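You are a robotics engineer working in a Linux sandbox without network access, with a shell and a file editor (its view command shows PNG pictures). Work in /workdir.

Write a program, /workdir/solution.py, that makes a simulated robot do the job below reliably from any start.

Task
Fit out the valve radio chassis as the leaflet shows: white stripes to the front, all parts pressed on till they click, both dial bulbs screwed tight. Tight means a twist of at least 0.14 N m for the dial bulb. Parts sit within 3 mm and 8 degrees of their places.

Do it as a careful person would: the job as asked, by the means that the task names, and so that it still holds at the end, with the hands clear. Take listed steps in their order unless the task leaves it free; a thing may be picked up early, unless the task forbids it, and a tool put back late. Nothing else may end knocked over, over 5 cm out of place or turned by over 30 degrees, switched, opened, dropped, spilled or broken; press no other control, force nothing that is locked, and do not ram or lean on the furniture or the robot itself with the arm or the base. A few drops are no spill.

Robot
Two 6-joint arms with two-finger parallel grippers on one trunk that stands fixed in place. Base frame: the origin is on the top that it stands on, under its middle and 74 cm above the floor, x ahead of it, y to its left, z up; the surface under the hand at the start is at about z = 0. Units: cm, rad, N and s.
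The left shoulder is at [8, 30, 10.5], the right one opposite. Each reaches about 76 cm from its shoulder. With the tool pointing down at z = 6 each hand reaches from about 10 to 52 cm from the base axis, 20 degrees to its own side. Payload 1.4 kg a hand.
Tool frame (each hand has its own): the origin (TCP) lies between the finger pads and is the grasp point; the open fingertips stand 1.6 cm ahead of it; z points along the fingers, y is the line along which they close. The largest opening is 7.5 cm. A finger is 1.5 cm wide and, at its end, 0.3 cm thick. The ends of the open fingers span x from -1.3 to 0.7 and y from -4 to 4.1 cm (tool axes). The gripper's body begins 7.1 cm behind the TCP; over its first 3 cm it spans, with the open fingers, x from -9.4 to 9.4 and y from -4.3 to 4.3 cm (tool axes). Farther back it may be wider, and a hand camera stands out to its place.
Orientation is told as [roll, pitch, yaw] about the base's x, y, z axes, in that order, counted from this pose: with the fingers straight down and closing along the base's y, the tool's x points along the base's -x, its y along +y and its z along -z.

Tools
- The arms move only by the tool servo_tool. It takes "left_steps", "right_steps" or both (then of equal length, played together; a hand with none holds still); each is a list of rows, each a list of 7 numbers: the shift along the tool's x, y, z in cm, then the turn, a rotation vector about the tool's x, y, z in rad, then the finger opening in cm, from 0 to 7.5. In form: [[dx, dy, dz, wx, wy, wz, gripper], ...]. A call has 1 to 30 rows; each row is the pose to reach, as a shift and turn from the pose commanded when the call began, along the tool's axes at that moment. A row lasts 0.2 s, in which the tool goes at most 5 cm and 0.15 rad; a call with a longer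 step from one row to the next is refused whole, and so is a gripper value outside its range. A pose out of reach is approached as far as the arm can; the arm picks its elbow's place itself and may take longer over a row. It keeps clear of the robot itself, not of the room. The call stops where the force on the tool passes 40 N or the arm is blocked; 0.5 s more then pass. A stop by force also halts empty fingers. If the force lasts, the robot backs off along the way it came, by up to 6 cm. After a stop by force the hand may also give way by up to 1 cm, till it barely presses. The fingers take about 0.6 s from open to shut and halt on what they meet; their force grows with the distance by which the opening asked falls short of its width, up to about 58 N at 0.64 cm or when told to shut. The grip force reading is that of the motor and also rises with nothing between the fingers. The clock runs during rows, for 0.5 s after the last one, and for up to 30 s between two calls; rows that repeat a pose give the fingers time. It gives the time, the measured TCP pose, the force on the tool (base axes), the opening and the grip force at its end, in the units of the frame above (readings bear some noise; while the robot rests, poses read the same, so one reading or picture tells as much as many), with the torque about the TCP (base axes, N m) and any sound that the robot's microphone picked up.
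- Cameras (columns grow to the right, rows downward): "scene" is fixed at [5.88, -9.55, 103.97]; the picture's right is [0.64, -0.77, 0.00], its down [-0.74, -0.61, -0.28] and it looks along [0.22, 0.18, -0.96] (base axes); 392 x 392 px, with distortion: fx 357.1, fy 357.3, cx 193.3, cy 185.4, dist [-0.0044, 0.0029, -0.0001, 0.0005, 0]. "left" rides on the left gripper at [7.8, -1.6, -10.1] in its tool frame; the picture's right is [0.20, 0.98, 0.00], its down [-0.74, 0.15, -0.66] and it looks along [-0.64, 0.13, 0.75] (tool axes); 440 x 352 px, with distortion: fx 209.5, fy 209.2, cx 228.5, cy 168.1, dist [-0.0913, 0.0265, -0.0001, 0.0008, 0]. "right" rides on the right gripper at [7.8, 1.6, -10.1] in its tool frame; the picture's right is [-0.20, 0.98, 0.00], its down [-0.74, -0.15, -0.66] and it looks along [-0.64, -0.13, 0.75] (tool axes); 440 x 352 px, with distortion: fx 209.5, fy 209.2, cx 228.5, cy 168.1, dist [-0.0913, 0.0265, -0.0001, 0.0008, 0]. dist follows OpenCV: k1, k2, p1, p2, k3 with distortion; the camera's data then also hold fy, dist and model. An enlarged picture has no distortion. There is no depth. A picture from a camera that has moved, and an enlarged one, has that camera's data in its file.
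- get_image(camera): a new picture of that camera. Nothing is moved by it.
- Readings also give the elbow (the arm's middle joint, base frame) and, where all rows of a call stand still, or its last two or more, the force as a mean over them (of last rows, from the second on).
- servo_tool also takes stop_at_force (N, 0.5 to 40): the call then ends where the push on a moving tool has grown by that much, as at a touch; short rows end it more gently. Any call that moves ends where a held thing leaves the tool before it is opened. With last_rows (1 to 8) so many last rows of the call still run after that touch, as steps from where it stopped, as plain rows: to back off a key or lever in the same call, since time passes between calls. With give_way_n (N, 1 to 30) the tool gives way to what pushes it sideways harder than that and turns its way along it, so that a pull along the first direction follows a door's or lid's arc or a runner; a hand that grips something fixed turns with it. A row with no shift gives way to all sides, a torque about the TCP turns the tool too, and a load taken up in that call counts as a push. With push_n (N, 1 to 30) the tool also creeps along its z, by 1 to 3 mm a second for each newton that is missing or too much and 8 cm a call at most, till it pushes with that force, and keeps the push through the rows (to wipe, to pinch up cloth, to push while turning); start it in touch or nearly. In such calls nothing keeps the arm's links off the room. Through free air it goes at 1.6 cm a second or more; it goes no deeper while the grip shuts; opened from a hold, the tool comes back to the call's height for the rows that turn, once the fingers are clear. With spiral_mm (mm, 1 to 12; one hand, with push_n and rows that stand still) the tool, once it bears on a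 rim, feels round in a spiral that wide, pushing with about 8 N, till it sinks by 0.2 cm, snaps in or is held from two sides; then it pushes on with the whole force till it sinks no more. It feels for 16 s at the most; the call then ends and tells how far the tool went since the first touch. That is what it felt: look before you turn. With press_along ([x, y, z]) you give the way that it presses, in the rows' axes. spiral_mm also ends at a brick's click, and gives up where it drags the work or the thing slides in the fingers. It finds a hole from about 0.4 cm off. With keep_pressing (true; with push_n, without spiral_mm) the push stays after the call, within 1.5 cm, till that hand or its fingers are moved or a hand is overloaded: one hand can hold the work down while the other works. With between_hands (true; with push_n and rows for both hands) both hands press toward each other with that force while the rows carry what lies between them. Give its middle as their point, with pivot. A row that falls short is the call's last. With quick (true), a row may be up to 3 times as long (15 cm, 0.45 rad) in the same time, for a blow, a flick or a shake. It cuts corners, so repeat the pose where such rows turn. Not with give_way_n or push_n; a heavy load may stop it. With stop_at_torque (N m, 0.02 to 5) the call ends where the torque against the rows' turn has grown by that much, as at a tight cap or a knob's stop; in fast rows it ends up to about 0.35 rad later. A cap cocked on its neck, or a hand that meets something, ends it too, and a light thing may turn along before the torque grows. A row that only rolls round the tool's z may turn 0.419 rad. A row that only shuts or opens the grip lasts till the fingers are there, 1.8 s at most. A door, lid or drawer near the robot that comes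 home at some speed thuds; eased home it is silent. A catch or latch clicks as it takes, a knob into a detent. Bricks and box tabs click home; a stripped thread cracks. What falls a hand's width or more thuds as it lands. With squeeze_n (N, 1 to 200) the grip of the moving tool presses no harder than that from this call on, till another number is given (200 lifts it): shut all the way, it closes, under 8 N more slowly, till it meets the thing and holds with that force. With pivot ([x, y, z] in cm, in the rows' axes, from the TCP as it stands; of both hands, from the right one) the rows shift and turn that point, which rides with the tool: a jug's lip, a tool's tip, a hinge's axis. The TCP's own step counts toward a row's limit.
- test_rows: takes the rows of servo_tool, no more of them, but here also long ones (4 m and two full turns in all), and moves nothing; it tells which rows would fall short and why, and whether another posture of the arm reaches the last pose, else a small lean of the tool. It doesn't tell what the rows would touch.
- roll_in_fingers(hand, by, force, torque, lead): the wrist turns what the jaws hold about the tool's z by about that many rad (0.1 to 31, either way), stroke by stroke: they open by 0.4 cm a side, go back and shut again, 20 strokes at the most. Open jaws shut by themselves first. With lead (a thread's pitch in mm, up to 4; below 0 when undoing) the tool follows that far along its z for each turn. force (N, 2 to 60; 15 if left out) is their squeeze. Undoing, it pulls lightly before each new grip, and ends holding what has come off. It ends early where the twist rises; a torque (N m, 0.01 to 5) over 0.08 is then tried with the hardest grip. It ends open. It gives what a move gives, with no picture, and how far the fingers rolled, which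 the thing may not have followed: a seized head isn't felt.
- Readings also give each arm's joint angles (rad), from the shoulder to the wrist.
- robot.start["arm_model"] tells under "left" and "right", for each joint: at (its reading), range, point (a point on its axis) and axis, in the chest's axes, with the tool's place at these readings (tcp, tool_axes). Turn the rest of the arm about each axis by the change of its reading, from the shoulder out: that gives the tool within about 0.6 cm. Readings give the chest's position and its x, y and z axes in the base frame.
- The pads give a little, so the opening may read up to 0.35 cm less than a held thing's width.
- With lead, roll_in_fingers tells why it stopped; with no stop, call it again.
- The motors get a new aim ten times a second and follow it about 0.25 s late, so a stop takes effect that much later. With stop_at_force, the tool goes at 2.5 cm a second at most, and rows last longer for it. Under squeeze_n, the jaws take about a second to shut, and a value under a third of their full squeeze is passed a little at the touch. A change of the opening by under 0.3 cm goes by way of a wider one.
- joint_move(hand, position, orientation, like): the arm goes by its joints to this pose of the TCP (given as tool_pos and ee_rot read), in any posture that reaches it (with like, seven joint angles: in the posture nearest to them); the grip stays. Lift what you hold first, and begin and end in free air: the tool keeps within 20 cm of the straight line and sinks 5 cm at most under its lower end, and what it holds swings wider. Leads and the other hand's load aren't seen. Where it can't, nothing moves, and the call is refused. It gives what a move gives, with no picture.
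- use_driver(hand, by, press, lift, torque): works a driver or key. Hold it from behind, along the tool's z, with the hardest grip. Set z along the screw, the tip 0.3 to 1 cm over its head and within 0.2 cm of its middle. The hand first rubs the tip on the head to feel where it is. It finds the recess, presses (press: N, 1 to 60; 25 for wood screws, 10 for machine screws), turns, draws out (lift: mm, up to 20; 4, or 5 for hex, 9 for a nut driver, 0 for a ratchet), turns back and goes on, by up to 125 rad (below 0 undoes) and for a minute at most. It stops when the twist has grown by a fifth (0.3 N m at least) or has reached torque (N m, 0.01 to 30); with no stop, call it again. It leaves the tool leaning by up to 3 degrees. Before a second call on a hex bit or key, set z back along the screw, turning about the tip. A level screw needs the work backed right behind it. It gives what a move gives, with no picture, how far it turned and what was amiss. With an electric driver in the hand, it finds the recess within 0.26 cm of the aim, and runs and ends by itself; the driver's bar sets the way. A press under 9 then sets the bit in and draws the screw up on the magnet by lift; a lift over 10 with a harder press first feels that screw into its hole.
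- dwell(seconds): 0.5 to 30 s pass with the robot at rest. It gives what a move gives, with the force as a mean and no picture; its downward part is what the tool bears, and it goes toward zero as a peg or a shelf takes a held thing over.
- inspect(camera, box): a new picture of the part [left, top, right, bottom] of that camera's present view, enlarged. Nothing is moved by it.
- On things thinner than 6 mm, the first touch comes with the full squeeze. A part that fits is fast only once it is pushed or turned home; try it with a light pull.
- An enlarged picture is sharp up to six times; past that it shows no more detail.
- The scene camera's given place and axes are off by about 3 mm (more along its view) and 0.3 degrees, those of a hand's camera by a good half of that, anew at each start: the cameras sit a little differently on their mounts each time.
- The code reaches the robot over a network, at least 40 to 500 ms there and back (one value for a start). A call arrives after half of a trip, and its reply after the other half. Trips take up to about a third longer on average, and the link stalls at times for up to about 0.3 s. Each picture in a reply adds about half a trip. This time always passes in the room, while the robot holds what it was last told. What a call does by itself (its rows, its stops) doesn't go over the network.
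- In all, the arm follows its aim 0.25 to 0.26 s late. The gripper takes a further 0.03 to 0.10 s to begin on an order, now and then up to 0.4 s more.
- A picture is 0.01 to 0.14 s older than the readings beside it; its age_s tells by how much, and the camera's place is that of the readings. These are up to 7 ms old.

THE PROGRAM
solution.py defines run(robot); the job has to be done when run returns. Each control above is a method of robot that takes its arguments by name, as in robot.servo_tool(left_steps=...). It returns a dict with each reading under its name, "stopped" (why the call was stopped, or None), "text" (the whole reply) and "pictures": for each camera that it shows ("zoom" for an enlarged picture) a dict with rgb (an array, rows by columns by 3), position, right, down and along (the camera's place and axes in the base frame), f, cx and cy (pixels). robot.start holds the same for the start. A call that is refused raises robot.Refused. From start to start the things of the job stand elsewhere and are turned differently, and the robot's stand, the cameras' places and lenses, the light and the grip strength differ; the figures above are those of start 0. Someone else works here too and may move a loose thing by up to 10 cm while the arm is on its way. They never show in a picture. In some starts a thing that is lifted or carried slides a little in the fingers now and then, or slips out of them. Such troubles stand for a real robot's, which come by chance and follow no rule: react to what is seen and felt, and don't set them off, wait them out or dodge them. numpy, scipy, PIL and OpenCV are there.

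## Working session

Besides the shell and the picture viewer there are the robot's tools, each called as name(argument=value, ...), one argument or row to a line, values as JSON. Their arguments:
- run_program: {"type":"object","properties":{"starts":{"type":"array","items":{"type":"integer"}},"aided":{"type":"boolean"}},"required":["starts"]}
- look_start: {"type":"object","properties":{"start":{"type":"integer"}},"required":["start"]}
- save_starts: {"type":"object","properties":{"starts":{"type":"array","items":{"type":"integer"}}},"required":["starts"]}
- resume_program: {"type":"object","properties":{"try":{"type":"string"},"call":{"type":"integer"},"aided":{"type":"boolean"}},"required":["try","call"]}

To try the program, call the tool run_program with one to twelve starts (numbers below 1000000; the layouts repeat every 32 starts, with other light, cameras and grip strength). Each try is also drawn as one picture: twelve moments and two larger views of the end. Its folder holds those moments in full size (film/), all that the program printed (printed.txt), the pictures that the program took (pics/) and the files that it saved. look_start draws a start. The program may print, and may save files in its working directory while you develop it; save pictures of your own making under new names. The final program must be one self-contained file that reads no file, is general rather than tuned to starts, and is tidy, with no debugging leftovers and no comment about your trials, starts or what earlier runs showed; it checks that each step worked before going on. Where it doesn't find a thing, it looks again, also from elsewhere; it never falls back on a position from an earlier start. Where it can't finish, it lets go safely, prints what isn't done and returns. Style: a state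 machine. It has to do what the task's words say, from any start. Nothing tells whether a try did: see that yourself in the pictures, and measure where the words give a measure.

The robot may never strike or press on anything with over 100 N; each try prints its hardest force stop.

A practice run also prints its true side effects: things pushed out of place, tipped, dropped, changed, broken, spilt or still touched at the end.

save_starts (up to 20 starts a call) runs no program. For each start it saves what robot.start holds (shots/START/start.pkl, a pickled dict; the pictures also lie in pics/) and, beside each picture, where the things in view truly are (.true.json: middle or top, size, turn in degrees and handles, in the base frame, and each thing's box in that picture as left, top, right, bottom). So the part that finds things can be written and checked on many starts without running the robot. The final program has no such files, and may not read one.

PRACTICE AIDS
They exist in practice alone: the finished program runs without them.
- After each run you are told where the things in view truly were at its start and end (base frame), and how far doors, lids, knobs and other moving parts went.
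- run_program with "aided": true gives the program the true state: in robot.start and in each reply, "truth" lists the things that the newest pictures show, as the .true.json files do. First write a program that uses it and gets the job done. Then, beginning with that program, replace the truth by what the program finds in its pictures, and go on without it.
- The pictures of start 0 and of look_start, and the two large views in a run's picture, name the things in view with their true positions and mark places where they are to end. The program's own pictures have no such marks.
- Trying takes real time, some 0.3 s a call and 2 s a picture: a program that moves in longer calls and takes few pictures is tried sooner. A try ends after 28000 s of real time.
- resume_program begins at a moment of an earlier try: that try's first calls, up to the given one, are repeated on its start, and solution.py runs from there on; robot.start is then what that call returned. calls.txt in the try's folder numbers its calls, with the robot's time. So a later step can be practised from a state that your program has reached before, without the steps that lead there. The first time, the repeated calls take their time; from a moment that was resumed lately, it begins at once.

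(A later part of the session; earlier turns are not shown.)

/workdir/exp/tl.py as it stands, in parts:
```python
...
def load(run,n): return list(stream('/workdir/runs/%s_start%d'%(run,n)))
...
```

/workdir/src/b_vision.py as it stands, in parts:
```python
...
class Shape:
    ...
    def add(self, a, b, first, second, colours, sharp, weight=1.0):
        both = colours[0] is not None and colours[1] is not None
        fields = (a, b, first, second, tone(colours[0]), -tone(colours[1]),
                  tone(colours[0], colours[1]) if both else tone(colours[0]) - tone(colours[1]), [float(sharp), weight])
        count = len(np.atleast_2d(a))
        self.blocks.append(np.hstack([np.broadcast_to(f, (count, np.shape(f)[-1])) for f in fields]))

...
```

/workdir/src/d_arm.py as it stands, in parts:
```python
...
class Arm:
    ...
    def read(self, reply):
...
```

run_program(
  starts=[36,46,47,50,51,52,53,54,55,56,58,59],
  aided=true,
)

```text
start 36: the program ran to its end; ended at 2176 s after 1122 calls; force stops 0; side effects: none; picture: runs/032_start36/film.png
truly, at the start (base frame, cm): valve radio chassis middle [25.0, 7.0, 4.4], turned -90.0 degrees; red valve middle [23.4, 36.0, 5.8], turned -70.0 degrees; red valve middle [23.4, 29.0, 5.8], turned -115.0 degrees; gold valve middle [29.8, 36.0, 5.8], turned -105.0 degrees; clear glass valve middle [29.8, 28.7, 6.2], turned -55.0 degrees; black valve middle [36.2, 36.0, 6.0], turned -120.0 degrees; green coil middle [40.7, 8.1, 3.1], turned -164.0 degrees; yellow coil middle [50.3, -20.0, 3.1], turned -67.0 degrees; purple coil middle [42.9, -2.0, 3.1], turned 20.0 degrees; screening can middle [42.6, 36.0, 5.6], turned -90.0 degrees; screening can middle [17.0, 36.0, 5.6], turned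 -90.0 degrees; screening can middle [17.0, 29.0, 5.6], turned -90.0 degrees; blue capacitor middle [0.7, 13.4, 1.5], turned 146.0 degrees; blue capacitor middle [51.9, 35.6, 1.5], turned -105.0 degrees; dial bulb middle [23.2, -15.4, 2.7], turned -92.0 degrees; dial bulb middle [22.9, -22.4, 2.7], turned -92.0 degrees
truly, at the end (base frame, cm): valve radio chassis middle [25.0, 7.0, 4.4], turned -90.0 degrees; red valve middle [25.4, 15.4, 9.7], turned -91.0 degrees; red valve middle [25.4, 4.2, 9.7], turned -88.0 degrees; gold valve middle [25.4, -7.0, 9.7], turned -92.0 degrees; clear glass valve middle [32.2, 20.5, 10.1], turned -90.0 degrees; black valve middle [32.2, 1.4, 9.9], turned -89.0 degrees; screening can middle [25.4, 21.0, 7.8], turned -106.0 degrees; screening can middle [25.4, 9.8, 7.8], turned -104.0 degrees; screening can middle [25.4, -1.4, 7.8], turned 135.0 degrees; blue capacitor middle [32.2, 8.0, 8.6], turned 137.0 degrees; blue capacitor middle [32.2, 14.2, 8.6], turned 94.0 degrees; dial bulb middle [17.7, 16.6, 6.5], turned 45.0 degrees; dial bulb middle [17.7, -2.6, 6.5], turned -27.0 degrees; brown fluted knob middle [17.7, 2.1, 5.8], turned -125.0 degrees; brown fluted knob middle [17.7, 11.9, 5.8], turned -91.0 degrees; black fluted knob middle [17.7, 7.0, 5.8], turned -103.0 degrees

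start 46: the program ran to its end; ended at 1964 s after 1227 calls; force stops 0; side effects: none; picture: runs/032_start46/film.png
truly, at the start (base frame, cm): valve radio chassis middle [27.2, 41.7, 4.4], turned -90.0 degrees; red valve middle [25.0, 71.7, 5.8], turned -74.0 degrees; red valve middle [24.5, 64.7, 5.8], turned -119.0 degrees; gold valve middle [31.4, 71.3, 5.8], turned -109.0 degrees; clear glass valve middle [30.9, 64.3, 6.2], turned -64.0 degrees; black valve middle [37.8, 70.9, 6.0], turned -124.0 degrees; green coil middle [45.6, 34.4, 3.1], turned 168.0 degrees; yellow coil middle [52.5, 6.2, 3.1], turned 80.0 degrees; purple coil middle [59.1, 13.5, 3.1], turned 161.0 degrees; screening can middle [44.2, 70.5, 5.6], turned -94.0 degrees; screening can middle [18.6, 72.1, 5.6], turned -94.0 degrees; screening can middle [18.2, 65.1, 5.6], turned -94.0 degrees; blue capacitor middle [8.2, 48.3, 1.5], turned 30.0 degrees; blue capacitor middle [56.9, 69.6, 1.5], turned 46.0 degrees; dial bulb middle [28.4, 20.0, 2.7], turned -90.0 degrees; dial bulb middle [28.4, 13.0, 2.7], turned -90.0 degrees
truly, at the end (base frame, cm): valve radio chassis middle [27.2, 41.7, 4.4], turned -90.0 degrees; red valve middle [21.7, 74.6, 3.7], turned -156.0 degrees; red valve middle [28.6, 67.4, 3.7], turned -16.0 degrees; gold valve middle [30.7, 77.6, 1.7], turned -82.0 degrees; clear glass valve middle [34.4, 55.2, 10.1], turned -89.0 degrees; black valve middle [34.4, 36.1, 9.9], turned -88.0 degrees; screening can middle [27.6, 55.7, 7.8], turned -117.0 degrees; screening can middle [27.6, 44.5, 7.8], turned -151.0 degrees; screening can middle [27.6, 33.3, 7.8], turned -165.0 degrees; blue capacitor middle [34.4, 42.7, 8.6], turned 56.0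 degrees; blue capacitor middle [56.9, 69.6, 1.5], turned 46.0 degrees; dial bulb middle [19.9, 51.3, 6.5], turned -20.0 degrees; dial bulb middle [19.9, 32.1, 6.5], turned -2.0 degrees; brown fluted knob middle [19.9, 46.6, 5.8], turned -155.0 degrees; brown fluted knob middle [19.9, 36.8, 5.8], turned -71.0 degrees; black fluted knob middle [19.9, 41.7, 5.8], turned 16.0 degrees
screw: stopped in row 25 (left hand): the held thing left the tool; the commanded pose is now the measured one
approach: no way to take hold of the capacitor
approach: no way to take hold of the capacitor
approach: no way to take hold of the capacitor
approach: no way to take hold of the capacitor
approach: no way to take hold of the capacitor
approach: no way to take hold of the capacitor
approach: no way to take hold of the capacitor
approach: no way to take hold of the capacitor
approach: no way to take hold of the gold valve
approach: no way to take hold of the gold valve
approach: no way to take hold of the gold valve
approach: no way to take hold of the gold valve
approach: no way to take hold of the gold valve
Not done: the capacitor at (7.2, 7.2) on the chassis.
Not done: the gold valve at (0.4, -14.0) on the chassis.
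Not done: the red valve at (0.4, -2.8) on the chassis.
Not done: the red valve at (0.4, 8.4) on the chassis.

start 47: the program ran to its end; ended at 2272 s after 1502 calls; force stops 0; side effects: none; picture: runs/032_start47/film.png
truly, at the start (base frame, cm): valve radio chassis middle [23.3, 17.4, 4.4], turned -89.0 degrees; red valve middle [23.4, 46.0, 5.8], turned -70.0 degrees; red valve middle [23.4, 39.0, 5.8], turned -115.0 degrees; gold valve middle [29.8, 46.0, 5.8], turned -105.0 degrees; clear glass valve middle [29.8, 39.0, 6.2], turned -60.0 degrees; black valve middle [36.2, 46.0, 6.0], turned -120.0 degrees; green coil middle [4.6, -7.7, 3.1], turned -126.0 degrees; yellow coil middle [38.5, 3.0, 3.1], turned 120.0 degrees; purple coil middle [41.3, 17.3, 3.1], turned -138.0 degrees; screening can middle [42.6, 46.0, 5.6], turned -90.0 degrees; screening can middle [17.0, 46.0, 5.6], turned -90.0 degrees; screening can middle [17.0, 39.0, 5.6], turned -90.0 degrees; blue capacitor middle [5.9, 48.4, 1.5], turned -94.0 degrees; blue capacitor middle [41.9, 27.9, 1.5], turned 124.0 degrees; dial bulb middle [23.4, -5.0, 2.7], turned -90.0 degrees; dial bulb middle [23.4, -12.0, 2.7], turned -90.0 degrees
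truly, at the end (base frame, cm): valve radio chassis middle [23.3, 17.4, 4.4], turned -89.0 degrees; red valve middle [23.7, 25.8, 9.7], turned -88.0 degrees; red valve middle [23.8, 14.6, 9.7], turned -88.0 degrees; gold valve middle [23.9, 3.4, 9.7], turned -90.0 degrees; clear glass valve middle [30.4, 31.0, 10.1], turned -89.0 degrees; black valve middle [30.6, 11.9, 9.9], turned -88.0 degrees; screening can middle [23.5, 31.4, 7.8], turned -105.0 degrees; screening can middle [23.7, 20.2, 7.8], turned -134.0 degrees; screening can middle [23.9, 9.0, 7.8], turned -179.0 degrees; blue capacitor middle [30.4, 24.7, 8.6], turned 155.0 degrees; blue capacitor middle [30.5, 18.5, 8.6], turned 162.0 degrees; dial bulb middle [15.9, 26.9, 6.5], turned -73.0 degrees; dial bulb middle [16.2, 7.7, 6.5], turned -150.0 degrees; brown fluted knob middle [16.0, 22.2, 5.8], turned -74.0 degrees; brown fluted knob middle [16.1, 12.4, 5.8], turned -83.0 degrees; black fluted knob middle [16.0, 17.3, 5.8], turned -37.0 degrees

start 50: the program ran to its end; ended at 1958 s after 1309 calls; force stops 0; side effects: none; picture: runs/032_start50/film.png
truly, at the start (base frame, cm): valve radio chassis middle [24.2, 36.5, 4.4], turned -91.0 degrees; red valve middle [23.4, 66.0, 5.8], turned -70.0 degrees; red valve middle [23.4, 59.0, 5.8], turned -115.0 degrees; gold valve middle [29.8, 66.0, 5.8], turned -105.0 degrees; clear glass valve middle [29.8, 59.0, 6.2], turned -60.0 degrees; black valve middle [36.2, 66.0, 6.0], turned -120.0 degrees; green coil middle [44.6, 33.7, 3.1], turned -48.0 degrees; yellow coil middle [52.9, 6.6, 3.1], turned -69.0 degrees; purple coil middle [41.4, 26.7, 3.1], turned 9.0 degrees; screening can middle [42.6, 66.0, 5.6],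 turned -90.0 degrees; screening can middle [17.0, 66.0, 5.6], turned -90.0 degrees; screening can middle [17.0, 59.0, 5.6], turned -90.0 degrees; blue capacitor middle [7.4, 58.1, 1.5], turned -1.0 degrees; blue capacitor middle [41.7, 45.0, 1.5], turned 138.0 degrees; dial bulb middle [24.0, 14.6, 2.7], turned -92.0 degrees; dial bulb middle [23.7, 7.6, 2.7], turned -92.0 degrees
truly, at the end (base frame, cm): valve radio chassis middle [24.2, 36.5, 4.4], turned -91.0 degrees; red valve middle [24.8, 44.9, 9.7], turned -90.0 degrees; red valve middle [24.5, 33.7, 9.7], turned -90.0 degrees; gold valve middle [24.3, 22.5, 9.7], turned -91.0 degrees; clear glass valve middle [31.7, 49.9, 10.1], turned -90.0 degrees; black valve middle [31.3, 30.7, 9.9], turned -90.0 degrees; screening can middle [24.9, 50.5, 7.8], turned -119.0 degrees; screening can middle [24.6, 39.3, 7.8], turned -107.0 degrees; screening can middle [24.4, 28.1, 7.8], turned 164.0 degrees; blue capacitor middle [31.5, 43.5, 8.6], turned 43.0 degrees; blue capacitor middle [31.4, 37.3, 8.6], turned 146.0 degrees; dial bulb middle [17.1, 46.2, 6.5], turned 8.0 degrees; dial bulb middle [16.7, 27.0, 6.5], turned -28.0 degrees; brown fluted knob middle [17.0, 41.5, 5.8], turned 46.0 degrees; brown fluted knob middle [16.8, 31.7, 5.8], turned -151.0 degrees; black fluted knob middle [16.9, 36.6, 5.8], turned 15.0 degrees

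start 51: the program ran to its end; ended at 2329 s after 1192 calls; force stops 0; side effects: none; picture: runs/032_start51/film.png
truly, at the start (base frame, cm): valve radio chassis middle [30.6, 12.5, 4.4], turned -91.0 degrees; red valve middle [28.4, 41.0, 5.8], turned -70.0 degrees; red valve middle [28.4, 34.0, 5.8], turned -115.0 degrees; gold valve middle [34.8, 41.0, 5.8], turned -105.0 degrees; clear glass valve middle [34.8, 34.0, 6.2], turned -60.0 degrees; black valve middle [41.2, 41.0, 6.0], turned -120.0 degrees; green coil middle [8.5, -4.1, 3.1], turned -15.0 degrees; yellow coil middle [56.8, -12.9, 3.1], turned 156.0 degrees; purple coil middle [50.1, -2.5, 3.1], turned 3.0 degrees; screening can middle [47.6, 41.0, 5.6], turned -90.0 degrees; screening can middle [22.0, 34.0, 5.6], turned -90.0 degrees; blue capacitor middle [49.1, 7.0, 1.5], turned -76.0 degrees; blue capacitor middle [47.8, 18.3, 1.5], turned -166.0 degrees; dial bulb middle [28.4, -10.0, 2.7], turned -90.0 degrees; dial bulb middle [28.4, -17.0, 2.7], turned -90.0 degrees; brown fluted knob middle [22.0, -10.0, 3.0], turned -90.0 degrees
truly, at the end (base frame, cm): valve radio chassis middle [30.6, 12.5, 4.4], turned -91.0 degrees; red valve middle [31.2, 20.9, 9.7], turned -91.0 degrees; red valve middle [30.9, 9.7, 9.7], turned -93.0 degrees; gold valve middle [30.6, -1.5, 9.7], turned -92.0 degrees; clear glass valve middle [38.1, 25.8, 10.1], turned -92.0 degrees; black valve middle [37.6, 6.7, 9.9], turned -90.0 degrees; screening can middle [31.3, 26.5, 7.8], turned -121.0 degrees; screening can middle [31.1, 15.3, 7.8], turned -136.0 degrees; screening can middle [30.8, 4.1, 7.8], turned -121.0 degrees; blue capacitor middle [38.0, 19.5, 8.6], turned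 168.0 degrees; blue capacitor middle [37.8, 13.3, 8.6], turned 0.0 degrees; dial bulb middle [23.5, 22.3, 6.5], turned -167.0 degrees; dial bulb middle [23.1, 3.1, 6.5], turned -106.0 degrees; brown fluted knob middle [23.4, 17.6, 5.8], turned -171.0 degrees; brown fluted knob middle [23.2, 7.8, 5.8], turned 35.0 degrees; black fluted knob middle [23.3, 12.7, 5.8], turned -56.0 degrees

start 52: the program ran to its end; ended at 1690 s after 1114 calls; force stops 0; side effects: none; picture: runs/032_start52/film.png
truly, at the start (base frame, cm): valve radio chassis middle [29.5, 21.0, 4.4], turned -90.0 degrees; red valve middle [21.1, 51.0, 5.8], turned -70.0 degrees; red valve middle [21.1, 44.0, 5.8], turned -115.0 degrees; gold valve middle [27.5, 51.0, 5.8], turned -105.0 degrees; clear glass valve middle [27.5, 44.0, 6.2], turned -60.0 degrees; black valve middle [33.9, 51.0, 6.0], turned -120.0 degrees; green coil middle [60.4, -4.4, 3.1], turned -163.0 degrees; yellow coil middle [46.2, 20.6, 3.1], turned 162.0 degrees; purple coil middle [41.5, -1.8, 3.6], turned -83.0 degrees; screening can middle [40.3, 51.1, 5.6], turned -90.0 degrees; screening can middle [14.7, 50.9, 5.6], turned -90.0 degrees; screening can middle [14.7, 43.9, 5.6], turned -90.0 degrees; blue capacitor middle [47.5, 31.2, 1.5], turned -94.0 degrees; blue capacitor middle [49.0, 49.6, 1.5], turned -146.0 degrees; dial bulb middle [28.7, -1.2, 2.7], turned -93.0 degrees; dial bulb middle [28.4, -8.2, 2.7], turned -93.0 degrees
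truly, at the end (base frame, cm): valve radio chassis middle [29.5, 21.0, 4.4], turned -90.0 degrees; red valve middle [29.9, 29.4, 9.7], turned -89.0 degrees; red valve middle [29.9, 18.2, 9.7], turned -89.0 degrees; gold valve middle [29.9, 7.0, 9.8], turned -89.0 degrees; clear glass valve middle [36.8, 34.5, 10.1], turned -90.0 degrees; black valve middle [36.7, 15.4, 9.9], turned -89.0 degrees; screening can middle [29.9, 23.8, 7.8], turned -136.0 degrees; screening can middle [30.0, 35.0, 7.8], turned -104.0 degrees; screening can middle [29.9, 12.6, 7.8], turned -91.0 degrees; blue capacitor middle [36.7, 22.0, 8.6], turned 12.0 degrees; blue capacitor middle [36.7, 28.2, 8.6], turned 0.0 degrees; dial bulb middle [22.2, 30.6, 6.5], turned -13.0 degrees; dial bulb middle [22.2, 11.4, 6.5], turned 178.0 degrees; brown fluted knob middle [22.2, 25.9, 5.8], turned -121.0 degrees; brown fluted knob middle [22.2, 16.1, 5.8], turned 40.0 degrees; black fluted knob middle [22.2, 21.0, 5.8], turned -126.0 degrees

start 53: the program ran to its end; ended at 1811 s after 1153 calls; force stops 0; side effects: none; picture: runs/032_start53/film.png
truly, at the start (base frame, cm): valve radio chassis middle [31.3, 12.5, 4.4], turned -91.0 degrees; red valve middle [28.4, 41.0, 5.8], turned -70.0 degrees; red valve middle [28.4, 34.0, 5.8], turned -115.0 degrees; gold valve middle [34.8, 41.0, 5.8], turned -105.0 degrees; clear glass valve middle [34.8, 34.0, 6.2], turned -60.0 degrees; black valve middle [41.2, 41.0, 6.0], turned -120.0 degrees; green coil middle [46.2, -1.1, 3.1], turned -150.0 degrees; yellow coil middle [53.9, -24.5, 3.1], turned 128.0 degrees; purple coil middle [60.2, -17.8, 3.1], turned 125.0 degrees; screening can middle [47.6, 41.0, 5.6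], turned -90.0 degrees; screening can middle [22.0, 34.0, 5.6], turned -90.0 degrees; blue capacitor middle [14.6, 22.3, 1.5], turned 171.0 degrees; blue capacitor middle [48.1, 19.0, 1.5], turned -147.0 degrees; dial bulb middle [26.6, -10.2, 2.7], turned -92.0 degrees; dial bulb middle [26.4, -17.2, 2.7], turned -92.0 degrees; brown fluted knob middle [20.2, -10.0, 3.0], turned -92.0 degrees
truly, at the end (base frame, cm): valve radio chassis middle [31.3, 12.5, 4.4], turned -91.0 degrees; red valve middle [31.9, 20.9, 9.7], turned -92.0 degrees; red valve middle [31.6, 9.6, 9.7], turned -89.0 degrees; gold valve middle [31.4, -1.6, 9.8], turned -92.0 degrees; clear glass valve middle [38.8, 25.8, 10.1], turned -90.0 degrees; black valve middle [38.4, 6.7, 9.9], turned -92.0 degrees; screening can middle [32.0, 26.4, 7.8], turned -107.0 degrees; screening can middle [31.7, 15.2, 7.8], turned -136.0 degrees; screening can middle [31.5, 4.1, 7.8], turned 104.0 degrees; blue capacitor middle [38.6, 19.5, 8.6], turned -173.0 degrees; blue capacitor middle [38.5, 13.3, 8.6], turned 123.0 degrees; dial bulb middle [24.2, 22.2, 6.5], turned -151.0 degrees; dial bulb middle [23.8, 3.0, 6.5], turned -137.0 degrees; brown fluted knob middle [24.1, 17.5, 5.8], turned -122.0 degrees; brown fluted knob middle [23.9, 7.7, 5.8], turned 144.0 degrees; black fluted knob middle [24.0, 12.6, 5.8], turned -156.0 degrees
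screw: stopped in row 13 (right hand): the held thing left the tool; the commanded pose is now the measured one

start 54: the program ran to its end; ended at 1976 s after 1173 calls; force stops 0; side effects: none; picture: runs/032_start54/film.png
truly, at the start (base frame, cm): valve radio chassis middle [25.0, 12.0, 4.4], turned -90.0 degrees; red valve middle [23.4, 41.0, 5.8], turned -70.0 degrees; red valve middle [23.4, 34.0, 5.8], turned -115.0 degrees; gold valve middle [29.8, 41.0, 5.8], turned -105.0 degrees; clear glass valve middle [29.8, 34.0, 6.2], turned -60.0 degrees; black valve middle [36.2, 41.0, 6.0], turned -120.0 degrees; green coil middle [57.5, -22.3, 3.1], turned -157.0 degrees; yellow coil middle [43.5, -0.5, 1.5], turned 176.0 degrees; purple coil middle [53.6, -15.7, 3.1], turned 140.0 degrees; screening can middle [42.6, 41.0, 5.6], turned -90.0 degrees; screening can middle [17.0, 41.0, 5.6], turned -90.0 degrees; screening can middle [17.0, 34.0, 5.6], turned -90.0 degrees; blue capacitor middle [40.8, 22.9, 1.5], turned -174.0 degrees; blue capacitor middle [58.1, 40.9, 1.5], turned -27.0 degrees; dial bulb middle [23.0, -10.1, 2.7], turned -89.0 degrees; dial bulb middle [23.1, -17.1, 2.7], turned -89.0 degrees
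truly, at the end (base frame, cm): valve radio chassis middle [25.0, 12.0, 4.4], turned -90.0 degrees; red valve middle [25.4, 20.4, 9.7], turned -91.0 degrees; red valve middle [25.4, 9.2, 9.7], turned -89.0 degrees; gold valve middle [25.3, -2.0, 9.7], turned -91.0 degrees; clear glass valve middle [32.2, 25.5, 10.1], turned -91.0 degrees; black valve middle [32.2, 6.4, 9.9], turned -90.0 degrees; screening can middle [25.4, 26.0, 7.8], turned -106.0 degrees; screening can middle [25.4, 14.8, 7.8], turned -120.0 degrees; screening can middle [25.4, 3.6, 7.8], turned 167.0 degrees; blue capacitor middle [32.2, 13.0, 8.6], turned 161.0 degrees; blue capacitor middle [32.2, 19.2, 8.6], turned 153.0 degrees; dial bulb middle [17.7, 21.6, 6.5], turned -121.0 degrees; dial bulb middle [17.7, 2.4, 6.5], turned -53.0 degrees; brown fluted knob middle [17.7, 16.9, 5.8], turned -92.0 degrees; brown fluted knob middle [17.7, 7.1, 5.8], turned 12.0 degrees; black fluted knob middle [17.7, 12.0, 5.8], turned -44.0 degrees

start 55: the program ran to its end; ended at 2099 s after 1226 calls; force stops 0; side effects: none; picture: runs/032_start55/film.png
truly, at the start (base frame, cm): valve radio chassis middle [27.8, 12.5, 4.4], turned -90.0 degrees; red valve middle [28.1, 41.5, 5.8], turned -68.0 degrees; red valve middle [28.3, 34.5, 5.8], turned -113.0 degrees; gold valve middle [34.5, 41.7, 5.8], turned -103.0 degrees; clear glass valve middle [34.7, 34.7, 6.2], turned -58.0 degrees; black valve middle [40.9, 41.9, 6.0], turned -118.0 degrees; green coil middle [41.8, -22.3, 3.1], turned 121.0 degrees; yellow coil middle [43.8, 1.9, 3.1], turned 152.0 degrees; purple coil middle [49.9, 1.6, 3.1], turned -126.0 degrees; screening can middle [47.3, 42.0, 5.6], turned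 -88.0 degrees; screening can middle [21.9, 34.3, 5.6], turned -88.0 degrees; blue capacitor middle [10.5, 13.0, 1.5], turned 176.0 degrees; blue capacitor middle [47.7, 17.2, 1.5], turned -169.0 degrees; dial bulb middle [28.4, -10.0, 2.7], turned -90.0 degrees; dial bulb middle [28.4, -17.0, 2.7], turned -90.0 degrees; brown fluted knob middle [34.5, -11.3, 3.0], turned -106.0 degrees
truly, at the end (base frame, cm): valve radio chassis middle [27.8, 12.5, 4.4], turned -90.0 degrees; red valve middle [28.3, 20.9, 9.7], turned -91.0 degrees; red valve middle [28.2, 9.7, 9.7], turned -90.0 degrees; gold valve middle [28.2, -1.5, 9.7], turned -91.0 degrees; clear glass valve middle [35.2, 26.0, 10.1], turned -91.0 degrees; black valve middle [35.0, 6.9, 9.9], turned -89.0 degrees; screening can middle [28.3, 26.5, 7.8], turned -104.0 degrees; screening can middle [28.3, 15.3, 7.8], turned -135.0 degrees; screening can middle [28.2, 4.1, 7.8], turned 105.0 degrees; blue capacitor middle [35.1, 19.7, 8.6], turned 82.0 degrees; blue capacitor middle [35.0, 13.5, 8.6], turned 134.0 degrees; dial bulb middle [20.6, 22.1, 6.5], turned -153.0 degrees; dial bulb middle [20.5, 2.9, 6.5], turned 28.0 degrees; brown fluted knob middle [20.6, 17.4, 5.8], turned 14.0 degrees; brown fluted knob middle [20.5, 7.6, 5.8], turned -103.0 degrees; black fluted knob middle [20.5, 12.5, 5.8], turned -136.0 degrees
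press: stopped in row 9 (right hand): the arm was blocked; the commanded pose is now the measured one
press: stopped in row 9 (right hand): the arm was blocked; the commanded pose is now the measured one
Not done: the cream block at (-7.3, -14.0) on the chassis.

start 56: the program ran to its end; ended at 2373 s after 1357 calls; force stops 0; side effects: none; picture: runs/032_start56/film.png
truly, at the start (base frame, cm): valve radio chassis middle [29.7, 12.6, 4.4], turned -91.0 degrees; red valve middle [28.4, 41.0, 5.8], turned -70.0 degrees; red valve middle [28.4, 34.0, 5.8], turned -115.0 degrees; gold valve middle [34.8, 41.0, 5.8], turned -105.0 degrees; clear glass valve middle [34.8, 34.0, 6.2], turned -60.0 degrees; black valve middle [41.2, 41.0, 6.0], turned -120.0 degrees; green coil middle [45.4, 6.7, 3.1], turned 1.0 degrees; yellow coil middle [48.7, -21.9, 3.1], turned -117.0 degrees; purple coil middle [40.8, -22.6, 3.1], turned 172.0 degrees; screening can middle [47.6, 41.0, 5.6], turned -90.0 degrees; screening can middle [22.0, 34.0, 5.6], turned -90.0 degrees; blue capacitor middle [50.8, 27.1, 1.5], turned -31.0 degrees; blue capacitor middle [47.8, 20.6, 1.5], turned 49.0 degrees; dial bulb middle [28.4, -10.0, 2.7], turned -90.0 degrees; dial bulb middle [28.4, -17.0, 2.7], turned -90.0 degrees; brown fluted knob middle [33.8, -15.5, 3.0], turned 82.0 degrees
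truly, at the end (base frame, cm): valve radio chassis middle [29.7, 12.6, 4.4], turned -91.0 degrees; red valve middle [30.2, 21.1, 9.7], turned -93.0 degrees; red valve middle [30.0, 9.9, 9.7], turned -89.0 degrees; gold valve middle [29.9, -1.4, 9.7], turned -92.0 degrees; clear glass valve middle [37.2, 26.1, 10.1], turned -92.0 degrees; black valve middle [36.8, 6.9, 9.9], turned -92.0 degrees; screening can middle [30.3, 26.6, 7.8], turned -106.0 degrees; screening can middle [30.1, 15.4, 7.8], turned -136.0 degrees; screening can middle [29.9, 4.2, 7.8], turned -62.0 degrees; blue capacitor middle [37.0, 19.7, 8.6], turned -104.0 degrees; blue capacitor middle [36.9, 13.5, 8.6], turned 71.0 degrees; dial bulb middle [22.6, 22.4, 6.5], turned -146.0 degrees; dial bulb middle [22.2, 3.2, 6.5], turned -169.0 degrees; brown fluted knob middle [22.3, 7.9, 5.8], turned -143.0 degrees; brown fluted knob middle [22.5, 17.7, 5.8], turned -170.0 degrees; black fluted knob middle [22.4, 12.8, 5.8], turned -112.0 degrees
grip: the cream block doesn't come up
grip: the fingers don't have the cream block as they should
approach: no way to take hold of the cream block
Not done: the cream block at (-7.3, -14.0) on the chassis.

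start 58: the program ran to its end; ended at 1812 s after 1185 calls; force stops 0; side effects: none; picture: runs/032_start58/film.png
truly, at the start (base frame, cm): valve radio chassis middle [30.0, 32.0, 4.4], turned -90.0 degrees; red valve middle [28.4, 61.0, 5.8], turned -70.0 degrees; red valve middle [28.4, 54.0, 5.8], turned -115.0 degrees; gold valve middle [34.8, 61.0, 5.8], turned -105.0 degrees; clear glass valve middle [34.8, 54.0, 6.2], turned -60.0 degrees; black valve middle [41.2, 61.0, 6.0], turned -120.0 degrees; green coil middle [47.6, 9.9, 3.6], turned -65.0 degrees; yellow coil middle [40.7, 10.3, 3.6], turned 173.0 degrees; purple coil middle [47.1, 24.9, 3.1], turned -58.0 degrees; screening can middle [47.6, 61.0, 5.6], turned -90.0 degrees; screening can middle [22.0, 61.0, 5.6], turned -90.0 degrees; screening can middle [22.0, 54.0, 5.6], turned -90.0 degrees; blue capacitor middle [46.9, 43.9, 1.5], turned -73.0 degrees; blue capacitor middle [8.1, 44.9, 1.5], turned -94.0 degrees; dial bulb middle [28.4, 10.0, 2.7], turned -90.0 degrees; dial bulb middle [28.4, 3.0, 2.7], turned -90.0 degrees
truly, at the end (base frame, cm): valve radio chassis middle [30.0, 32.0, 4.4], turned -90.0 degrees; red valve middle [30.4, 40.4, 9.7], turned -88.0 degrees; red valve middle [30.3, 29.2, 9.7], turned -89.0 degrees; gold valve middle [30.4, 18.0, 9.7], turned -88.0 degrees; clear glass valve middle [37.2, 45.5, 10.1], turned -89.0 degrees; black valve middle [37.2, 26.4, 9.9], turned -88.0 degrees; screening can middle [30.4, 46.0, 7.8], turned -108.0 degrees; screening can middle [30.4, 34.8, 7.8], turned -104.0 degrees; screening can middle [30.4, 23.6, 7.8], turned -93.0 degrees; blue capacitor middle [37.2, 33.0, 8.6], turned 43.0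 degrees; blue capacitor middle [37.2, 39.2, 8.6], turned 12.0 degrees; dial bulb middle [22.7, 41.6, 6.5], turned -31.0 degrees; dial bulb middle [22.7, 22.4, 6.5], turned -59.0 degrees; brown fluted knob middle [22.7, 36.9, 5.8], turned -80.0 degrees; brown fluted knob middle [22.7, 27.1, 5.8], turned -28.0 degrees; black fluted knob middle [22.7, 32.0, 5.8], turned 96.0 degrees
screw: stopped in row 16 (left hand): the held thing left the tool; the commanded pose is now the measured one
grip: the fingers don't have the orange block as they should

start 59: the program ran to its end; ended at 1774 s after 1154 calls; force stops 0; side effects: none; picture: runs/032_start59/film.png
truly, at the start (base frame, cm): valve radio chassis middle [26.3, 12.1, 4.4], turned -90.0 degrees; red valve middle [28.1, 41.1, 5.8], turned -72.0 degrees; red valve middle [27.9, 34.1, 5.8], turned -117.0 degrees; gold valve middle [34.5, 40.9, 5.8], turned -107.0 degrees; clear glass valve middle [34.3, 33.9, 6.2], turned -62.0 degrees; black valve middle [40.9, 40.7, 6.0], turned -122.0 degrees; green coil middle [55.9, -24.2, 3.1], turned -75.0 degrees; yellow coil middle [44.5, -22.7, 3.1], turned -2.0 degrees; purple coil middle [42.8, 12.7, 3.1], turned 141.0 degrees; screening can middle [47.3, 40.5, 5.6], turned -92.0 degrees; screening can middle [21.5, 34.4, 5.6], turned -92.0 degrees; blue capacitor middle [43.4, 21.6, 1.5], turned -124.0 degrees; blue capacitor middle [43.2, 3.4, 1.5], turned 147.0 degrees; dial bulb middle [28.4, -10.0, 2.7], turned -90.0 degrees; dial bulb middle [28.4, -17.0, 2.7], turned -90.0 degrees; brown fluted knob middle [23.1, -12.3, 3.0], turned -97.0 degrees
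truly, at the end (base frame, cm): valve radio chassis middle [26.3, 12.1, 4.4], turned -90.0 degrees; red valve middle [26.6, 20.5, 9.7], turned -90.0 degrees; red valve middle [26.7, 9.4, 9.7], turned -89.0 degrees; gold valve middle [26.7, -1.9, 9.7], turned -90.0 degrees; clear glass valve middle [33.5, 25.7, 10.2], turned -90.0 degrees; black valve middle [33.5, 6.6, 10.0], turned -89.0 degrees; screening can middle [26.6, 26.1, 7.8], turned -107.0 degrees; screening can middle [26.6, 14.9, 7.8], turned -134.0 degrees; screening can middle [26.7, 3.8, 7.8], turned -180.0 degrees; blue capacitor middle [33.5, 13.2, 8.6], turned 162.0 degrees; blue capacitor middle [33.4, 19.4, 8.6], turned -75.0 degrees; dial bulb middle [18.9, 21.7, 6.5], turned 77.0 degrees; dial bulb middle [19.0, 2.5, 6.5], turned -62.0 degrees; brown fluted knob middle [18.9, 17.0, 5.8], turned -176.0 degrees; brown fluted knob middle [19.0, 7.2, 5.8], turned 31.0 degrees; black fluted knob middle [19.0, 12.1, 5.8], turned 118.0 degrees
```

```bash
cd /workdir && python exp/sum.py 032 | cut -c1-260; cat lg
```

```text
36: t2170 cpu220 done 20/20 108~ 73~ 49 49 56 71 62~ 68 68 56 69 67 60 63 59 57
    ok  orange block @815 129s: iagd iagnp
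    ok  cream block @954 132s: iagd iagnp
    ok  capacitor @1094 141s: iagd iagnp
    ok  capacitor @1245 121s: iagd iagnp
46: t1960 cpu297 done 16/18 51~ 41 44 37 50 53 50 63 51 56 51
    ok  dial bulb @137 202s: iagn~ w{stopped in row 25 left hand: held }R w
    ok  orange block @714 153s: iagd iagnpX iagnp
    ok  cream block @874 164s: iagd iagd ia? iagnp
    ok  capacitor @1046 92s: iagd iagnp
    BAD capacitor @1147 63s: ia{no way to take hold of }R ia{no way to take hold of }R ia{no way to take hold of }R ia{no way to take hold of }R ia{no way to take hold of }R ia{no way to take hold of }R ia{no way to take hold of }R ia{no way to take hold of }R
    ok  black valve @1384 241s: iagnd iagnd iagnp
    BAD gold valve @1882 78s: iS ia{no way to take hold of }R ia{no way to take hold of }R ia{no way to take hold of }R ia{no way to take hold of }R ia{no way to take hold of }R F
47: t2268 cpu319 done 20/20 52~ 58~ 38 44 42 50 55 57 50 47 43 49 53 38
    ok  brown knob @800 78s: ia? iS iagnp
    ok  orange block @978 189s: iagd iagnd iagnp
    ok  cream block @1175 89s: iagd iagnp
    ok  capacitor @1271 99s: iagd iagnp
    ok  capacitor @1379 155s: iagd iagd iagnp
    ok  purple coil @1542 172s: iSM S iagnp
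50: t1955 cpu221 done 20/20 84~ 49~ 41 39 37 48 48 42 43 67 47 45 43 56 49 52~
    ok  orange block @866 85s: iagd iagnp
    ok  cream block @959 160s: iagd ia? iagnd iagnp
    ok  capacitor @1125 95s: iagd iagnp
    ok  black valve @1438 104s: iagnpX iagnp
51: t2324 cpu238 done 20/20 101~ 72~ 60 57 54 56 71~ 59 65 73 66 67 63 73~ 70~ 58
    ok  orange block @833 195s: iagd iagnd iagnp
    ok  cream block @1036 140s: iagd iagnp
    ok  capacitor @1251 123s: iagd iagnp
    ok  yellow coil @1465 179s: ia? iS iagd iagnp
52: t1687 cpu239 done 20/20 77~ 53~ 34 35 33 49 41 58~ 43 47 47 45 52 48 42
    ok  orange block @630 104s: iagd iagnp
    ok  cream block @740 98s: iagd iagnp
    ok  capacitor @845 95s: iagd iagnp
    ok  capacitor @947 91s: iagd iagnp
    ok  green coil @1151 94s: iagd iagnp
53: t1807 cpu232 done 20/20 83~ 44 53 50 49 53~ 60 44 51~ 54 47 50 42 47 44
    ok  dial bulb @351 195s: iagn~ w{stopped in row 13 right hand: held}R w
    ok  orange block @733 112s: iagd iagnp
    ok  cream block @852 95s: iagd iagnp
    ok  capacitor @954 105s: iagd iagnp
    ok  capacitor @1067 111s: iaa!!!gd iagnp
54: t1971 cpu223 done 20/20 88~ 65~ 46 48 41 47 62 66~ 43 59 51 49 57 54 54
    ok  orange block @756 105s: iagd iagnp
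    ok  cream block @869 114s: iagd iagnp
    ok  capacitor @991 112s: iagd iagnp
    ok  capacitor @1112 112s: iagd iagnp
    ok  yellow coil @1288 113s: iagd iagnp
   missing ['cream block']
55: t2094 cpu304 done 19/20 59~ 60~ 44 49 47 62 50 50 57 43 55 48 51 47 51 47
    ok  orange block @818 111s: iagd iagnp
    BAD cream block @936 303s: SM S iSM SM
    ok  capacitor @1310 101s: iagd iagnp
    ok  green coil @1536 93s: iagnp{stopped in row 9 right hand: arm w}Rnp{stopped in row 9 right hand: arm w}R
56: t2367 cpu305 done 19/20 89~ 64~ 49 50 47 57 58 62 52 63 61~ 53 59 62 55 50
    ok  orange block @745 181s: iagd iagnd iagnp
    BAD cream block @933 476s: iagd iagn~pX iag{ doesnt come up}R iagnpX iag{fingers dont have  as they should}R iS ia? ia? ia{no way to take hold of }R ia? iSM S
    ok  capacitor @1409 107s: iagd iagnp
    ok  capacitor @1525 112s: iagd iagnp
58: t1810 cpu221 done 20/20 44~ 34 40 36 42 54 42 51~ 49 46 47 52 47 44 47~
    ok  dial bulb @359 172s: iagn~ w{stopped in row 16 left hand: held }R w
    ok  orange block @679 150s: iag{fingers dont have  as they should}R iS iagd iagnp
    ok  cream block @836 98s: iagd iagnp
    ok  capacitor @942 91s: iagd iagnp
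    ok  capacitor @1041 168s: iagd iagd iagnp
59: t1769 cpu238 done 20/20 98~ 50~ 44 50 44 48 49 56 47 45 50 47 49 49 53 46
    ok  cream block @756 110s: iagd ia? iagnp
    ok  capacitor @873 108s: iagd iagnp
    ok  capacitor @990 102s: iagnd iagnp
    ok  green coil @1217 103s: iagd iagnp
#!/usr/bin/env python3
"""lg RUN START t0 t1 [exclude-regex]"""
import sys,re
run,n,t0,t1=sys.argv[1],sys.argv[2],int(sys.argv[3]),int(sys.argv[4]); ex=sys.argv[5] if len(sys.argv)>5 else 'stops so far|learn|twist|found|sight_chassis|chassis not|sight_load'
t=0
for l in open(f'/workdir/runs/{run}_start{n}/out.txt'):
    m=re.match(r'([A-Z_]+) (.*?) ?t(\d+) call (\d+) view (\d+) cpu (\d+)',l)
    if m: t=int(m.group(3)); l='%s t%s c%s v%s'%(m.group(1),m.group(3),m.group(4),m.group(5))+(' '+m.group(2) if m.group(1)=='INSPECT' else '')
    if t0<=t<=t1 and not re.search(ex,l) and not l.startswith(('CHOOSE','PLAN')): print(re.sub(r' +',' ',re.sub(r'\[ ','[',l.rstrip())).replace('search ','')[:190])
```

```bash
cd /workdir && ./lg 032 55 930 1240 'stops so far|learn|twist|sight_chassis|chassis not|sight_load' | head -70; grep -n "cream\|voltage" runs/032_start55/out.txt | head -20 | cut -c1-200; cat exp/show.py
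```

```text
CHECK t936 c474 v67
SEARCH t936 c474 v67
 missing ['cream block']
SEARCH t1028 c515 v79
 missing []
INSPECT t1056 c530 v83 cream block
 best 0.59 n59 s0.3 view 85
 best 0.13 n61 s0.0 view 85
 best 0.60 n59 s0.3 view 85
 best 0.23 n61 s0.7 view 85
 best 0.08 n48 s0.2 view 85
 best 0.22 n62 s0.7 view 85
 best 0.11 n98 s0.1 view 87
 best 0.14 n86 s0.3 view 87
 best 0.12 n97 s0.1 view 87
 best 0.15 n83 s0.3 view 87
 best 0.07 n153 s0.1 view 87
 best 0.08 n150 s0.4 view 87
SEARCH t1074 c540 v87
 missing ['cream block']
SEARCH t1152 c579 v99
 missing ['cream block']
INSPECT t1239 c622 v111 capacitor
 best 0.53 n271 s0.4 view 113
 best 0.39 n285 s0.4 view 113
 sight_thing 0.53 n271 s0.2 view 113
 thing capacitor True [47.72 14.48 1.46] [166.88 89.99]
68:    missing ['cream block']
395:SEARCH cream block t936 call 474 view 67 cpu 156
410:    missing ['cream block']
411:CHOOSE cream block t1028 call 515 view 79 cpu 185
412:SEARCH cream block t1028 call 515 view 79 cpu 185
418:CHOOSE cream block t1056 call 530 view 83 cpu 192
419:INSPECT cream block t1056 call 530 view 83 cpu 192
436:SEARCH cream block t1074 call 540 view 87 cpu 197
454:    missing ['cream block']
455:CHOOSE cream block t1152 call 579 view 99 cpu 213
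456:SEARCH cream block t1152 call 579 view 99 cpu 213
473:    missing ['cream block']
474:CHOOSE cream block t1239 call 622 view 111 cpu 230
"""show.py RUN n n n ... : views with their fits"""
import sys; sys.path.insert(0,'/workdir')
import dev; from dev import *
dev.load_src('c_models'); K={k.name:k.shape for k in dev.KIT+dev.FURNITURE}; K['chassis']=dev.CHASSIS
run='/workdir/runs/'+sys.argv[1]
raw='raw' in sys.argv; want=[int(a) for a in sys.argv[2:] if a.isdigit()]; ims={}
for d in stream(run):
    if d.get('n') in want and 'png' in d:
        v=toview(d); im=overlay(v,[] if raw else [(K[k],T) for k,T in d['fits']],1.25 if len(want)>4 else 1.5,count=400)
        cv2.putText(im,'%d %s %s'%(d['n'],d['name'],d['side']),(4,14),0,.5,(0,255,255),1); ims[d['n']]=im
ims=[ims[n] for n in want if n in ims]; h,w=ims[0].shape[:2]; ims=[cv2.resize(i,(w,h)) for i in ims]; c=3 if len(ims)>4 else 2
while len(ims)%c: ims.append(ims[0]*0)
cv2.imwrite('/workdir/tmp/s.png',np.vstack([np.hstack(ims[i:i+c]) for i in range(0,len(ims),c)]))
```

View /workdir/runs/032_start55/film.png

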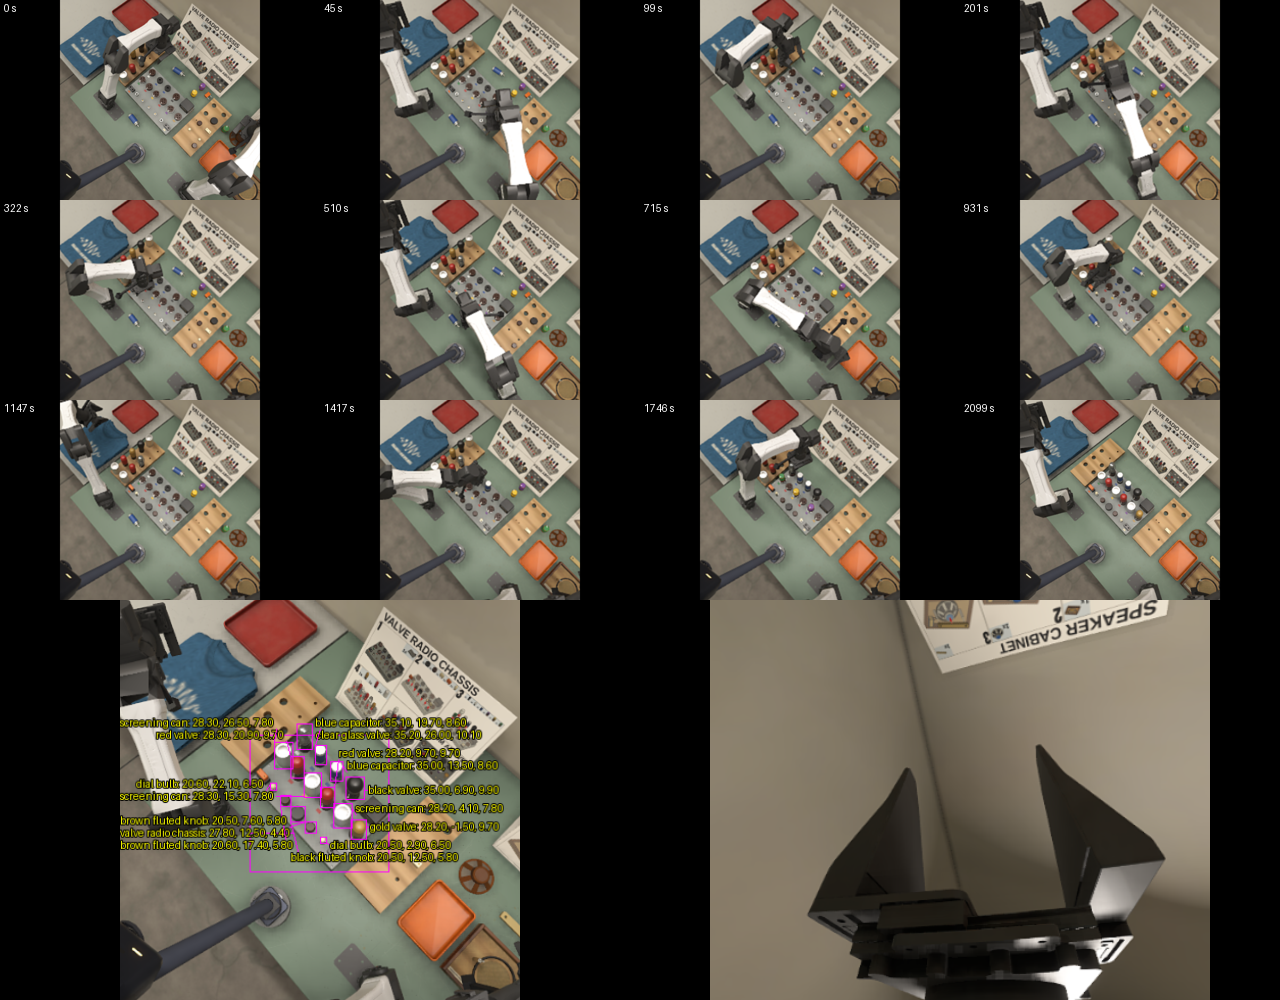

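```bash
cd /workdir && sed -n 395,473p runs/032_start55/out.txt | grep -v "sight_chassis\|learn" | cut -c1-150 | head -50; python - <<'EOF'
exec(open('/workdir/exp/tl.py').read())
L=load('032',55)
seen=set()
for d in L:
    if d['name']=='call':
        for t in d['r'].get('truth',[]) or []:
            if 'plug' in t['name']:
                s=(t['name'],tuple(t.get('middle',[])),t.get('turned_deg',t.get('turn')))
                if s not in seen: seen.add(s); print(d['call'],t)
EOF
python exp/show.py 032_start55 68 69 70 83 84 85 86 87 88
```

```text
SEARCH cream block t936 call 474 view 67 cpu 156
      chassis not seen, view 70
      chassis not seen, view 73
      chassis not seen, view 78
    missing ['cream block']
CHOOSE cream block t1028 call 515 view 79 cpu 185
SEARCH cream block t1028 call 515 view 79 cpu 185
      chassis not seen, view 80
    missing []
CHOOSE cream block t1056 call 530 view 83 cpu 192
INSPECT cream block t1056 call 530 view 83 cpu 192
      chassis not seen, view 84
      search best 0.59 n59 s0.3 view 85
      search best 0.13 n61 s0.0 view 85
      search best 0.60 n59 s0.3 view 85
      search best 0.23 n61 s0.7 view 85
      search best 0.08 n48 s0.2 view 85
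      search best 0.22 n62 s0.7 view 85
      chassis not seen, view 86
      search best 0.11 n98 s0.1 view 87
      search best 0.14 n86 s0.3 view 87
      search best 0.12 n97 s0.1 view 87
      search best 0.15 n83 s0.3 view 87
      search best 0.07 n153 s0.1 view 87
      search best 0.08 n150 s0.4 view 87
SEARCH cream block t1074 call 540 view 87 cpu 197
      chassis not seen, view 88
      chassis not seen, view 89
      chassis not seen, view 90
      chassis not seen, view 92
      chassis not seen, view 97
      chassis not seen, view 98
    missing ['cream block']
CHOOSE cream block t1152 call 579 view 99 cpu 213
SEARCH cream block t1152 call 579 view 99 cpu 213
      chassis not seen, view 102
      chassis not seen, view 103
      chassis not seen, view 105
      chassis not seen, view 108
      chassis not seen, view 109
      chassis not seen, view 110
    missing ['cream block']
```

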